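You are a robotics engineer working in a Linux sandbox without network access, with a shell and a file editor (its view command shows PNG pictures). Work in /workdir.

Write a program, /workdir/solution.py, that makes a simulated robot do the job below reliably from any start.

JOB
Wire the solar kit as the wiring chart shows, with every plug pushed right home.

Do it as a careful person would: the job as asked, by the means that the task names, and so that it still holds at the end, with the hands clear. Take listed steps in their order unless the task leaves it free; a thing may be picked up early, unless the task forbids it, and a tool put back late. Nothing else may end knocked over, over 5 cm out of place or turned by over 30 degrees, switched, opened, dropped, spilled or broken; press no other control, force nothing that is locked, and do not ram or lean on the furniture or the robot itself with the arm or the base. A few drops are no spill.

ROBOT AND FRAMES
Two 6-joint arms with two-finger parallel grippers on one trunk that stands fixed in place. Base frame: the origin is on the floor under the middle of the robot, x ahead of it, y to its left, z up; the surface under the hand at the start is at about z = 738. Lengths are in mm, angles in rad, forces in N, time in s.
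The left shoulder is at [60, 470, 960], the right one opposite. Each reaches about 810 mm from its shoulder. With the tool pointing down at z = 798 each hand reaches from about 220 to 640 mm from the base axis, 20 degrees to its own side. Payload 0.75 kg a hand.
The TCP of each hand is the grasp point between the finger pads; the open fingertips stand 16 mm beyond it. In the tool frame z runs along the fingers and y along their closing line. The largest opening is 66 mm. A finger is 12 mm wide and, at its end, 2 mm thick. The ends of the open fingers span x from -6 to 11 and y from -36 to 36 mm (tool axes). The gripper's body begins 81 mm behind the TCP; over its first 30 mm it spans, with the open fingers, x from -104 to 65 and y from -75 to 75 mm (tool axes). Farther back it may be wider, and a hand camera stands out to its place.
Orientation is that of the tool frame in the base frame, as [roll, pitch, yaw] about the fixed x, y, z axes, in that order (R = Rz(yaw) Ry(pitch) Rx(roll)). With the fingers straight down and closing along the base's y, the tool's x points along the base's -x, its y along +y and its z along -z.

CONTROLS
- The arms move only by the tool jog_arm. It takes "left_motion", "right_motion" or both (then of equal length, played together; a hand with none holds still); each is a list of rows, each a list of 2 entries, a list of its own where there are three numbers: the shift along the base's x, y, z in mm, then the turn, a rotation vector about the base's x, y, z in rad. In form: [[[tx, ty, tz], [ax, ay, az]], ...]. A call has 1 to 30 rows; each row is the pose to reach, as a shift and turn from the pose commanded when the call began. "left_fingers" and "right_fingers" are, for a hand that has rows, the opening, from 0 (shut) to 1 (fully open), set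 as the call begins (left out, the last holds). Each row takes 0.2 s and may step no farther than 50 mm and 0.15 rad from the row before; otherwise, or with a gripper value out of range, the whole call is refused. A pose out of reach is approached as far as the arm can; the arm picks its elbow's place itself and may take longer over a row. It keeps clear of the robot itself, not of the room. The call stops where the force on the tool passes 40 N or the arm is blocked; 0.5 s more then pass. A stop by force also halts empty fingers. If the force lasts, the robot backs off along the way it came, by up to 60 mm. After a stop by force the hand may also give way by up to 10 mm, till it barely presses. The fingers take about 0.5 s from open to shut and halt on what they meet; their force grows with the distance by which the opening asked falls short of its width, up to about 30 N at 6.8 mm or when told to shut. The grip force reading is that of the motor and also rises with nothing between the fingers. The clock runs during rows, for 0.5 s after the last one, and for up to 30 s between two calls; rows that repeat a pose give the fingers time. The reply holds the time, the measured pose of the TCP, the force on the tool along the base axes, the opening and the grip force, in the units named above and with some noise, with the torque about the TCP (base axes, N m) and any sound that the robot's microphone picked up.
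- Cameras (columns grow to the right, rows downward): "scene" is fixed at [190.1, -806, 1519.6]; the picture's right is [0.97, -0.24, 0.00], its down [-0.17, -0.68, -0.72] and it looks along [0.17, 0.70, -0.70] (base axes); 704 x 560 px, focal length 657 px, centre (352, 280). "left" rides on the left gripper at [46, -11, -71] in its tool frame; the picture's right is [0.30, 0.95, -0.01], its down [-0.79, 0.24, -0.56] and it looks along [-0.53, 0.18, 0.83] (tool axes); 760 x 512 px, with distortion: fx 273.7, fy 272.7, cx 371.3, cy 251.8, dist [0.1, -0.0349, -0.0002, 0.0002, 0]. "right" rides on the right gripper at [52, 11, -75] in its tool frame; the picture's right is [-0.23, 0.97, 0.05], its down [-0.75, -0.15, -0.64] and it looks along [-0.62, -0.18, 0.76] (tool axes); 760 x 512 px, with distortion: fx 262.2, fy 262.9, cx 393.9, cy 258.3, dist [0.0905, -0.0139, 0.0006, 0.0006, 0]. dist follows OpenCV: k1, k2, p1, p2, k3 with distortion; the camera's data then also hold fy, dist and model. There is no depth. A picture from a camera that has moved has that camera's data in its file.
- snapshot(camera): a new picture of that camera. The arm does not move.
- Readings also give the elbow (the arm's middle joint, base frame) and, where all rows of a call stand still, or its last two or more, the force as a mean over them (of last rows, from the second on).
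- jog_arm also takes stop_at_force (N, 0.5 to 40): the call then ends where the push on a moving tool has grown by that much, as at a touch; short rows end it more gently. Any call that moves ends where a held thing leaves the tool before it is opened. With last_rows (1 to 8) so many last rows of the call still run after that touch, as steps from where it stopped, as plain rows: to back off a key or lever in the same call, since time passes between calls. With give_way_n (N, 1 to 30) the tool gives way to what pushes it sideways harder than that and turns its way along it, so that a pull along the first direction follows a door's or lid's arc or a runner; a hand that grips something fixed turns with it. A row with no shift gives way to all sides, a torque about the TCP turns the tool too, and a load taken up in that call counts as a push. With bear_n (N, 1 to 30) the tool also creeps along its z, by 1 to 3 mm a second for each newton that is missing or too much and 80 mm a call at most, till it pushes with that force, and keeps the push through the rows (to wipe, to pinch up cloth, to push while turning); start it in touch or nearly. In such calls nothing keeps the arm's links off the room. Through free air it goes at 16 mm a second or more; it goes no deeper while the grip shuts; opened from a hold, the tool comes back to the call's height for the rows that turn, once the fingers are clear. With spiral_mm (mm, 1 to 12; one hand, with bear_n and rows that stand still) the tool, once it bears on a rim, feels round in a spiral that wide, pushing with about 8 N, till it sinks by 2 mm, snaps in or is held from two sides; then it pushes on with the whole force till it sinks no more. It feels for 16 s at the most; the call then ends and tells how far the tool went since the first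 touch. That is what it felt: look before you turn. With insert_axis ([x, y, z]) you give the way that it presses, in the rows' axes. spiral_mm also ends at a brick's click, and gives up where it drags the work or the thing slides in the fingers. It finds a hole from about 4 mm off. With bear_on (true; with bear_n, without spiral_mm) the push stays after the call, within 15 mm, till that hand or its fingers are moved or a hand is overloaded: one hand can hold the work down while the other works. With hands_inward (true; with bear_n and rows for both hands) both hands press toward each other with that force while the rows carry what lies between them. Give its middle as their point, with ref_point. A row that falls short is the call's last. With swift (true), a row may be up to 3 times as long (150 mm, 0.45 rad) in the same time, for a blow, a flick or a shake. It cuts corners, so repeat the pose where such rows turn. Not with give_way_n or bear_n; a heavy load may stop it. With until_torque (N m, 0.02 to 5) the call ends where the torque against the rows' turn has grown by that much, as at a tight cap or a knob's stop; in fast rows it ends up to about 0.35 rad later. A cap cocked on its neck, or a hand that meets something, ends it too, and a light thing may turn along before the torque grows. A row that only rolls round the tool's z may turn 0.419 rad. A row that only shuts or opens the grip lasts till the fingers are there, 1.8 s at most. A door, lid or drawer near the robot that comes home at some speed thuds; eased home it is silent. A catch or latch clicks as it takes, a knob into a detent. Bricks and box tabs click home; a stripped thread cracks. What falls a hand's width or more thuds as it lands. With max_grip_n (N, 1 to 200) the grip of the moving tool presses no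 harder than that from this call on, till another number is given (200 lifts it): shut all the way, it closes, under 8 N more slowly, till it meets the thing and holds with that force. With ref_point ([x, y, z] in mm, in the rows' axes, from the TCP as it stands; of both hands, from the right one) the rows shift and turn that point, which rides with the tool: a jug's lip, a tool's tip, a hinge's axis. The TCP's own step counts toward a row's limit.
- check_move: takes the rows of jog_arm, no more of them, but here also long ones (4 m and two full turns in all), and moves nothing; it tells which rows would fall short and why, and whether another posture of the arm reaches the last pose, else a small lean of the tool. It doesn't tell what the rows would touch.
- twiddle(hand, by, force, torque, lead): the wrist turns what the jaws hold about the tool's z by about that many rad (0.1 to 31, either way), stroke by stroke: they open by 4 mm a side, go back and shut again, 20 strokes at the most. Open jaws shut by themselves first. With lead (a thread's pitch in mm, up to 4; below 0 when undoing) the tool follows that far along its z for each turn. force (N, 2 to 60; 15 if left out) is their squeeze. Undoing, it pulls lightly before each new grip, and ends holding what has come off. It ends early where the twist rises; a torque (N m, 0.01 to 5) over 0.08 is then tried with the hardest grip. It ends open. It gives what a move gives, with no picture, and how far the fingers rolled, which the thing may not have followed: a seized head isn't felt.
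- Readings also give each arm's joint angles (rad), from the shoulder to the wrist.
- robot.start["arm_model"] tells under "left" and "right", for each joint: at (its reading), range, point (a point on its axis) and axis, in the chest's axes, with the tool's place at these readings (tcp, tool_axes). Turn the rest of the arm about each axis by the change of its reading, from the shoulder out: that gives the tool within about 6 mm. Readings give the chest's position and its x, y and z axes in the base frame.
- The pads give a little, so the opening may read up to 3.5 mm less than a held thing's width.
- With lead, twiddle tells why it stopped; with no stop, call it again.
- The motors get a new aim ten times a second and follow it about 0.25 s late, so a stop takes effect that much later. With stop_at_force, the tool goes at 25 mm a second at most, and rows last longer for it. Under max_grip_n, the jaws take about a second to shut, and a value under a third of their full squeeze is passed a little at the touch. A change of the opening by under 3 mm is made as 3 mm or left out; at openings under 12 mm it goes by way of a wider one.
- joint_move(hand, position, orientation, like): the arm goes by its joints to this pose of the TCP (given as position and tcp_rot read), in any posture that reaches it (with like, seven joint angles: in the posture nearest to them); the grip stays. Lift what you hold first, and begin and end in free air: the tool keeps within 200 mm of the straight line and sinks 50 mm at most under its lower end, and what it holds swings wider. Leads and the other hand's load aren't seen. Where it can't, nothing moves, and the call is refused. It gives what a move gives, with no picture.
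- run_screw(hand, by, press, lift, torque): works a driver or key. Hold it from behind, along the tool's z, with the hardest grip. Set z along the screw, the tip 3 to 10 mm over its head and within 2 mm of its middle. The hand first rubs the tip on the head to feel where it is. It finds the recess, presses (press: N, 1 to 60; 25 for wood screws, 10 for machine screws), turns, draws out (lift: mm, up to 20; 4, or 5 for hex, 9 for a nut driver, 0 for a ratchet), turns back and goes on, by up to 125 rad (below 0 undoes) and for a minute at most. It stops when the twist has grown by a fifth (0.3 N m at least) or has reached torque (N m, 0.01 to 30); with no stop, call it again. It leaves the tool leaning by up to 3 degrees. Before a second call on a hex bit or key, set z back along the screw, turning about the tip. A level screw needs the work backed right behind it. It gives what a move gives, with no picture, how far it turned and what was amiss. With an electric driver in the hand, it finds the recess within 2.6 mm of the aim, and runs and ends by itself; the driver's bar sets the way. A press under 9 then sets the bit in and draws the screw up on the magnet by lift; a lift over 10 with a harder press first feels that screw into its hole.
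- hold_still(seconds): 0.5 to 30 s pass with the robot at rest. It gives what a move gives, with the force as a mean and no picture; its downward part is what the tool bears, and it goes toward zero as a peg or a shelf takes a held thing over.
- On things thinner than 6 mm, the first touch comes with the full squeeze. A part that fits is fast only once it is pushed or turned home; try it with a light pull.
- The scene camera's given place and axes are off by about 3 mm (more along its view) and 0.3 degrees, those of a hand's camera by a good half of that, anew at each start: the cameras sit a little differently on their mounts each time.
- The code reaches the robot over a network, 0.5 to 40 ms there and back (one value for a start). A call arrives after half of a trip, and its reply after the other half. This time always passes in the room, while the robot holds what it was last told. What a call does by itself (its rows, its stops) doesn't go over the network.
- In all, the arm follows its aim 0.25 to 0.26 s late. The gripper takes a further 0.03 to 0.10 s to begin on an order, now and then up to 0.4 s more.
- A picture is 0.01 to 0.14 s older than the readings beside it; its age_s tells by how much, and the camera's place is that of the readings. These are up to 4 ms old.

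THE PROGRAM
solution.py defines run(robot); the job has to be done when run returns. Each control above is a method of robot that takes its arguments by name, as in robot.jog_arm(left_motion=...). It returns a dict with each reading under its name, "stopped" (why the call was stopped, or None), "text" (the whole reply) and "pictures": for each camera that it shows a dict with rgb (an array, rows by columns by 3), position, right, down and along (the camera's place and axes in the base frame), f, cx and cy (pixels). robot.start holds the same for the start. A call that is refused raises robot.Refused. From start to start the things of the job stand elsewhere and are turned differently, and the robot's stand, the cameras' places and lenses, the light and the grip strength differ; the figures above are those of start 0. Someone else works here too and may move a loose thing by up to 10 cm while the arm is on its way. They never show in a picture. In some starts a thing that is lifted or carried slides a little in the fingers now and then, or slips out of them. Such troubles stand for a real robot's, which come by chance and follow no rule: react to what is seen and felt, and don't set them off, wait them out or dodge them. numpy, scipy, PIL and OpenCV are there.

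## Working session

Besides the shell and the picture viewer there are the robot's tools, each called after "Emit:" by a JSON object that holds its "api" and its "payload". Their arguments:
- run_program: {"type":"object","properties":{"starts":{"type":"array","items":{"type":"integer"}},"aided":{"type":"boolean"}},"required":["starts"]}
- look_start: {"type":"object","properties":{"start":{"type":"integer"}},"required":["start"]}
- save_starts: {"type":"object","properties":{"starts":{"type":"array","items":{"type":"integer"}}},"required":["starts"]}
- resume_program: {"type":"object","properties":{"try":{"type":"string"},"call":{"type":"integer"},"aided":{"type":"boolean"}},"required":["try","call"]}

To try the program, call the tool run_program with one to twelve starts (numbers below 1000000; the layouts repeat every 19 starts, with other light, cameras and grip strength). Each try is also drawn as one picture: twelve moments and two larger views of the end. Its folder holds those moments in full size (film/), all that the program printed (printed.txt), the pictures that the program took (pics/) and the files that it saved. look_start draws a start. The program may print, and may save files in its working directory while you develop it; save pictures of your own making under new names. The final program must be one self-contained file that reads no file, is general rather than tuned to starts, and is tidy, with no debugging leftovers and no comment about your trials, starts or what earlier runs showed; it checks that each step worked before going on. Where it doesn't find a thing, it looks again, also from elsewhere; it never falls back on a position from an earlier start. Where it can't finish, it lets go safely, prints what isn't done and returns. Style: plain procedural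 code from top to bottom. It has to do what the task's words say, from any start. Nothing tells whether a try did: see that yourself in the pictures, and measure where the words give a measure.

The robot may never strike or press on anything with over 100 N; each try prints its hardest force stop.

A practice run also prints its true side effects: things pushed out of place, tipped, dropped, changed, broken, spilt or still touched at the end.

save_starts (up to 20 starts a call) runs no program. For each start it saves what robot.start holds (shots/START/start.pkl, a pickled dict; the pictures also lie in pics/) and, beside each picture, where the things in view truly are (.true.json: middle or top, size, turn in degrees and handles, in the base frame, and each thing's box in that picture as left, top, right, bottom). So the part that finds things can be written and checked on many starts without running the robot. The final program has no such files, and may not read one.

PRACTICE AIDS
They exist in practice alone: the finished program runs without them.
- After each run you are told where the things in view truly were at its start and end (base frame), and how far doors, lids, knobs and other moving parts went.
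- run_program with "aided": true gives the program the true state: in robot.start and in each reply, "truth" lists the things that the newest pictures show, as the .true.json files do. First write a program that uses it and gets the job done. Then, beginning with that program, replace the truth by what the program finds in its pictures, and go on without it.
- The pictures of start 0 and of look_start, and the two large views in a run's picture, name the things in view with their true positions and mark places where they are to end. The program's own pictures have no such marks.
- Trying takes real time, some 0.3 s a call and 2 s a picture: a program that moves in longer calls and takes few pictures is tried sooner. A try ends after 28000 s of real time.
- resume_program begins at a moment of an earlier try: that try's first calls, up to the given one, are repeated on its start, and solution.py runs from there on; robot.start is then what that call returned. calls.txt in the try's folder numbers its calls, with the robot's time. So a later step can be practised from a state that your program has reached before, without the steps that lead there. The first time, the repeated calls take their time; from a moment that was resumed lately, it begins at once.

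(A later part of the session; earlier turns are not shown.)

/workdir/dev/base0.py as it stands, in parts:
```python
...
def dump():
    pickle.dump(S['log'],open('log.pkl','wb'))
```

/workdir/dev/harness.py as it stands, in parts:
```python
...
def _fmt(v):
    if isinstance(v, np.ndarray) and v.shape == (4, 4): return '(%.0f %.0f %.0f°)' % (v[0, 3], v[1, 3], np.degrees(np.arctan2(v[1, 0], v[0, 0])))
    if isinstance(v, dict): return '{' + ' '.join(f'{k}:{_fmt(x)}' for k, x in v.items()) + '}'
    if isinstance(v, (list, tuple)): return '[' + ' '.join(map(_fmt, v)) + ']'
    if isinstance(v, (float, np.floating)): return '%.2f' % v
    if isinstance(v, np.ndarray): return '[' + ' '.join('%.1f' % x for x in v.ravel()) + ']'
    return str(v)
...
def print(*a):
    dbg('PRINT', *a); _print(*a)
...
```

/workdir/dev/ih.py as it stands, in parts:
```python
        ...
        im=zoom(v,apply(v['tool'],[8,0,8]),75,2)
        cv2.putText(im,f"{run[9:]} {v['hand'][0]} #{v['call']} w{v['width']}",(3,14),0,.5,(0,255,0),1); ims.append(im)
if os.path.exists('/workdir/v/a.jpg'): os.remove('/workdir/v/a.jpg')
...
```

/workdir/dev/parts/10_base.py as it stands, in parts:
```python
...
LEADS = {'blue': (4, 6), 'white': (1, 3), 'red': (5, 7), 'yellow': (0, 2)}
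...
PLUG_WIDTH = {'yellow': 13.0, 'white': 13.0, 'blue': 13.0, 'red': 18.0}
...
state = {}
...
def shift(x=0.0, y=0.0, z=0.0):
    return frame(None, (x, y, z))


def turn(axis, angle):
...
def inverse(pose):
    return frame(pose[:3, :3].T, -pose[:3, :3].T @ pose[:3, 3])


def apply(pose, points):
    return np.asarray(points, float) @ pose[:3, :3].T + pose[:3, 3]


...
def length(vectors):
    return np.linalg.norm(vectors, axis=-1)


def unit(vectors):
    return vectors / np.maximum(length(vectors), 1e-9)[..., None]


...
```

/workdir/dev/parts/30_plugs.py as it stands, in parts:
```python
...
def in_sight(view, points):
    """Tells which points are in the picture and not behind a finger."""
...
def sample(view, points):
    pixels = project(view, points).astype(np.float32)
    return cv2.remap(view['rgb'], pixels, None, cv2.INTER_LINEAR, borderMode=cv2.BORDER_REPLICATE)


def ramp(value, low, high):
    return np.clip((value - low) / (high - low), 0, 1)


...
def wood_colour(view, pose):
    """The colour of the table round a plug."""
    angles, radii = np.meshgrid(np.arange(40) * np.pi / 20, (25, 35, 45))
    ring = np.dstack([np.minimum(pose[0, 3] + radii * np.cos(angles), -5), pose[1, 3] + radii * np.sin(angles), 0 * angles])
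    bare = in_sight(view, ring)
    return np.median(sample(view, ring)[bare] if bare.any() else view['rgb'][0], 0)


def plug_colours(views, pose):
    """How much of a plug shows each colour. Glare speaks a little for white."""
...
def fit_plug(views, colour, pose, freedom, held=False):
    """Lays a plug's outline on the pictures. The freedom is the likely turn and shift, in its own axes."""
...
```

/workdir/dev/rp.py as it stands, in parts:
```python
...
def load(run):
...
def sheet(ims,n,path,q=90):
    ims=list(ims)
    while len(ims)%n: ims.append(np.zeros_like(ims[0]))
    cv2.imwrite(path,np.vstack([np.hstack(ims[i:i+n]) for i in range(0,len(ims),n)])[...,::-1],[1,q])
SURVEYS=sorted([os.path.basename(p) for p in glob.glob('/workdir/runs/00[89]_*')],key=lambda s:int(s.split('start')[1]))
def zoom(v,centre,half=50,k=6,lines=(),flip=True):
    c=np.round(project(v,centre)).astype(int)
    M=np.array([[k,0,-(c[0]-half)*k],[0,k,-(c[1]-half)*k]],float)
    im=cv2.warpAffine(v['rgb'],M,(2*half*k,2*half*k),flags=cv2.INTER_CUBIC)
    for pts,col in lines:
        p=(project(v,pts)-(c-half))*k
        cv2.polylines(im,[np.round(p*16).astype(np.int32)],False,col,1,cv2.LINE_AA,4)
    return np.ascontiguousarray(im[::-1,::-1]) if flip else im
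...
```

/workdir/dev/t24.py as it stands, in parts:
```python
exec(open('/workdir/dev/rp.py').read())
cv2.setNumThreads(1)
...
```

View /workdir/v/a.jpg

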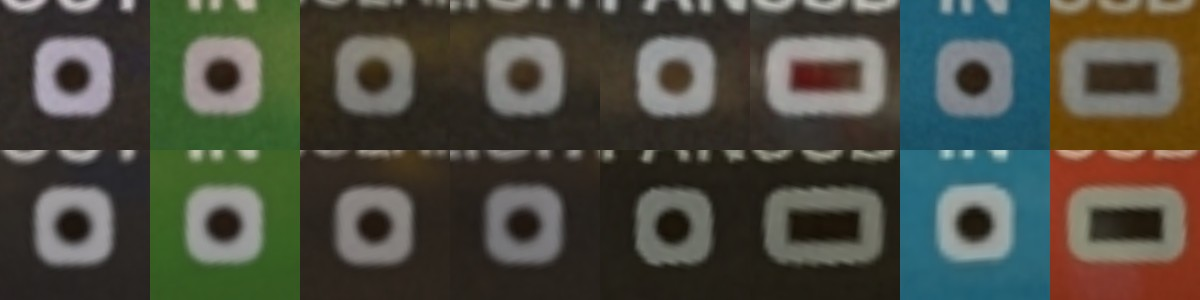

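```bash
cd /workdir && cat > dev/t27.py <<'E'
exec(open('/workdir/dev/rp.py').read())
ims=[]
V,T,log=load('019_start0')
for P in (shift(-105,174,5.7)@turn('z',.8),shift(-62,-267,5.7)@turn('z',-.35)):
  c=[v for v in V if v['call']<82 and in_sight(v,P[None,:3,3]).all()]
  c=sorted(c,key=lambda v:length(v['pose'][:3,3]-P[:3,3])-1000*(v['call'] in (62,64,65)))[:6]
  for v in c:
    im=zoom(v,P[:3,3],33,3); cv2.putText(im,f"#{v['call']}",(3,14),0,.5,(0,255,0),1); ims.append(im)
    print(v['call'],_fmt(plug_colours([v],P)),wood_colour(v,P))
sheet(ims,6,'/workdir/v/a.jpg')
E
python3 dev/t27.py; cat dev/t24.py dev/t25.py
```

```text
62 {yellow:0.00 white:0.08 blue:0.04 red:0.00 glare:0.95} [254. 225. 130.]
64 {yellow:0.09 white:0.05 blue:0.02 red:0.05 glare:0.64} [254. 226. 127.]
36 {yellow:0.04 white:0.38 blue:0.19 red:0.01 glare:0.53} [240. 204. 115.]
12 {yellow:0.16 white:0.07 blue:0.33 red:0.00 glare:0.60} [246.  194.5 101.5]
26 {yellow:0.04 white:0.08 blue:0.21 red:0.00 glare:0.82} [233. 188.  91.]
34 {yellow:0.21 white:0.05 blue:0.02 red:0.15 glare:0.29} [245.  216.5 121.5]
65 {yellow:0.00 white:0.41 blue:0.01 red:0.00 glare:0.61} [169.  136.5  78. ]
58 {yellow:0.12 white:0.38 blue:0.00 red:0.00 glare:0.45} [131. 116.  77.]
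56 {yellow:0.00 white:0.61 blue:0.07 red:0.00 glare:0.26} [164. 135.  74.]
48 {yellow:0.00 white:0.32 blue:0.04 red:0.00 glare:0.67} [161. 132.  79.]
30 {yellow:0.00 white:0.60 blue:0.02 red:0.00 glare:0.41} [170.  138.5  78.5]
52 {yellow:0.00 white:0.45 blue:0.24 red:0.00 glare:0.21} [193.5 162.   93. ]
exec(open('/workdir/dev/rp.py').read())
cv2.setNumThreads(1)
G=pickle.load(open('/workdir/dev/gt2.pkl','rb')); out=[]
def dbg(tag,c,guess,a,b,shares,pose): cur.append((c,guess,a,b,shares,pose))
for r in SURVEYS[int(sys.argv[1])::2]:
    V,T,log=load(r); state['plugged']=set()
    for i,v in enumerate(V):
        if i%3==2: continue
        cur=[]; high=v['pose'][2,3]>200
        table=table_maps([v],(-165,v['pose'][1,3]),(370,600 if high else 300))
        vis=[(c,P) for c,P in G[r] if in_sight(v,apply(P,[[-35,0,0],[25,0,0],[0,8,0],[0,-8,0]])).all() and abs(P[1,3]-v['pose'][1,3])<(230 if high else 100)]
        for c in LEADS: find_plugs([v],table,c)
        out.append((r,i,high,vis,G[r],cur))
pickle.dump(out,open(f'/workdir/dev/e{sys.argv[1]}.pkl','wb'))
exec(open('/workdir/dev/rp.py').read())
out=sum((pickle.load(open(f'/workdir/dev/e{k}.pkl','rb')) for k in (0,1)),[])
n=0; TP=[];FP=[]
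for r,i,high,vis,allp,cur in out:
    for c,P in vis:
        n+=1
        m=[g for g in cur if g[0]==c and length(gap(g[5],P)[3:])<9]
        if not m: print('NOGUESS',r[9:],i,c,end='; '); continue
        g=max(m,key=lambda g:max(g[2:4])); sh=g[4]; TP.append((max(g[2:4]),min(1,sh[c]+sh['glare'])))
        if max(g[2:4])<.6 or max(LEADS,key=sh.get)!=c or abs(gap(g[5],P)[2])>.35: print('\nBAD',r[9:],i,c,'%.2f %.2f %.0f°'%(g[2],g[3],57*gap(g[5],P)[2]),_fmt({k[0]:x for k,x in sh.items() if x>.03}),end=' ')
    for g in cur:
        c,sh=g[0],g[4]
        if not any(c==d and length(gap(g[5],P)[3:])<9 for d,P in allp) and max(LEADS,key=sh.get)==c and max(g[2:4])>.55:
            FP.append((max(g[2:4]),min(1,sh[c]+sh['glare']),r[9:],i,c,min((round(length(gap(g[5],P)[3:])),d) for d,P in allp)))
TP=np.array(TP); print('\n',n,len(TP),np.percentile(TP,[0,1,3,10,50],axis=0).T,np.percentile(TP@[.7,.3],[0,1,3,10,50]))
print(len(FP),[sum(f[0]*.7+f[1]*.3>t for f in FP) for t in (.55,.6,.65,.7)])
for f in sorted(FP,key=lambda f:-f[0]*.7-f[1]*.3)[:25]: print(_fmt(f),end=' ')
```

View /workdir/v/a.jpg

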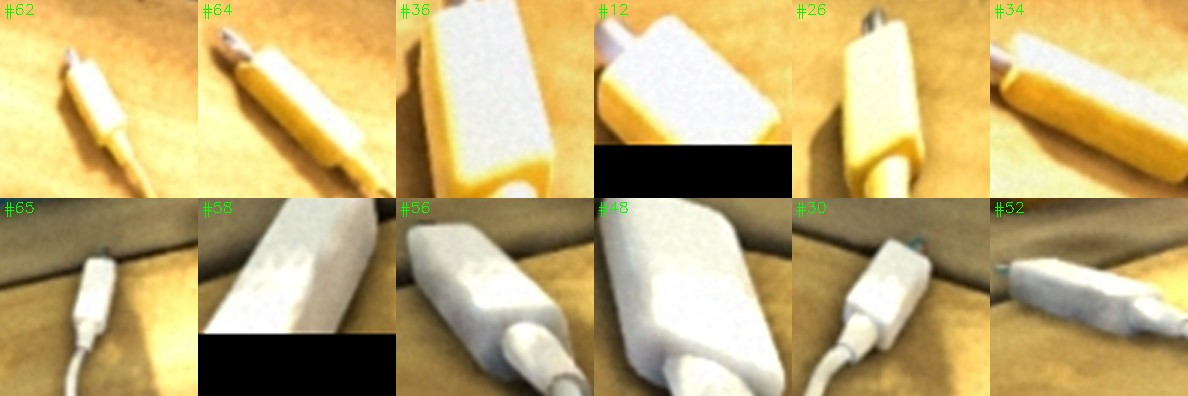

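```bash
cd /workdir && cat > dev/t28.py <<'E'
exec(open('/workdir/dev/rp.py').read())
cv2.setNumThreads(1)
G=pickle.load(open('/workdir/dev/gt2.pkl','rb')); out=[]
for r in SURVEYS[int(sys.argv[1])::2]:
    V,T,log=load(r); state['plugged']=set()
    for i,v in enumerate(V):
        for c,P in G[r]:
            if in_sight(v,apply(P,[[-35,0,0],[25,0,0],[0,8,0],[0,-8,0]])).all() and length(P[:3,3]-v['pose'][:3,3])<450:
                s,Q=fit_plug([v],c,P,(0,0,.05,1.5,1,0))
                w={k:v[k] for k in ('tool','pose','width','focal','centre','dist','hand','call')}
                out.append((r,i,c,s,Q,w))
pickle.dump(out,open(f'/workdir/dev/c{sys.argv[1]}.pkl','wb'))
E
export OMP_NUM_THREADS=1; (python3 dev/t28.py 0 & python3 dev/t28.py 1; wait)
cat > dev/t29.py <<'E'
exec(open('/workdir/dev/rp.py').read())
out=sum((pickle.load(open(f'/workdir/dev/c{k}.pkl','rb')) for k in (0,1)),[])
def faces():
    a,b=np.mgrid[-0.75:0.76:7j,-0.5:0.51:3j].reshape(2,-1)
    one=np.ones_like(a)
    return np.array([np.c_[a,b,one],np.c_[a,one,b],np.c_[a,-one,b],np.c_[-one,a,b],np.c_[one,a,b]])*(15,6.5,5.7), np.array([(0,0,1),(0,.9,0),(0,-.9,0),(-.4,0,0),(.4,0,0)])
last=None; D=[]
for r,i,c,s,Q,w in out:
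    if r!=last: V,T,log=load(r); last=r
    v=V[i]; pts,nor=faces(); pts[...,1]*=PLUG_WIDTH[c]/13
    eye=apply(inverse(Q),v['pose'][:3,3]); area=np.maximum(nor@unit(eye),0)
    D.append((r,i,c,s,sample(v,apply(Q,pts)),area,length(eye)))
pickle.dump(D,open('/workdir/dev/faces.pkl','wb'))
for c in LEADS:
    X=[]
    for r,i,k,s,rgb,area,far in D:
        if k==c and area[1:].max()>.2:
            m=np.log(np.median(rgb[1+area[1:].argmax()],0)+8.); X.append((m[0]-m[1],m[2]-m[1]))
    print(c,len(X),np.percentile(X,[0,1,5,50,95,99,100],axis=0).T)
E
python3 dev/t29.py
```

```text
blue 240 [[-0.58 -0.56 -0.52 -0.35 -0.13 -0.03  0.08]
 [ 0.08  0.23  0.26  0.39  0.58  0.63  0.66]]
white 224 [[-0.11 -0.08 -0.07  0.03  0.12  0.14  0.16]
 [-0.24 -0.23 -0.2  -0.08  0.06  0.1   0.14]]
red 269 [[ 0.6   0.63  0.72  0.97  1.22  1.32  1.38]
 [-0.72 -0.67 -0.53 -0.23  0.05  0.11  0.13]]
yellow 198 [[ 0.02  0.05  0.08  0.2   0.32  0.37  0.38]
 [-2.17 -1.99 -1.78 -1.2  -0.87 -0.62 -0.53]]
```

```bash
cd /workdir && cat > dev/t30.py <<'E'
exec(open('/workdir/dev/rp.py').read())
D=pickle.load(open('/workdir/dev/faces.pkl','rb'))
def sh(rgb,area,top):
    red,green,blue=np.moveaxis(np.log(rgb+8.),-1,0)
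    S={'blue':ramp(blue-red,.2,.4),'red':ramp(red-green,.35,.55),'yellow':ramp(green-blue,.35,.75)*ramp(red-green,.55,.35),
       'white':ramp(green-blue,.4,.25)*ramp(red-green,.3,.18)*ramp(blue-red,.3,.15)}
    w=area*[top,1,1,1,1]
    return {k:x.mean(1)@w/w.sum() for k,x in S.items()}
for top in (.2,.1,.05):
    bad=[];own=[]
    for r,i,c,s,rgb,area,far in D:
        S=sh(rgb,area,top); own.append(S[c])
        if max(S,key=S.get)!=c: bad.append((r[9:],i,c,s,area[1:].max(),S))
    print(top,len(D),len(bad),np.percentile(own,[0,1,5,50]))
for b in bad: print(_fmt(b))
E
python3 dev/t30.py
```

```text
0.2 1034 4 [0.22 0.64 0.81 0.99]
0.1 1034 1 [0.28 0.68 0.8  0.99]
0.05 1034 0 [0.33 0.67 0.8  0.99]
```

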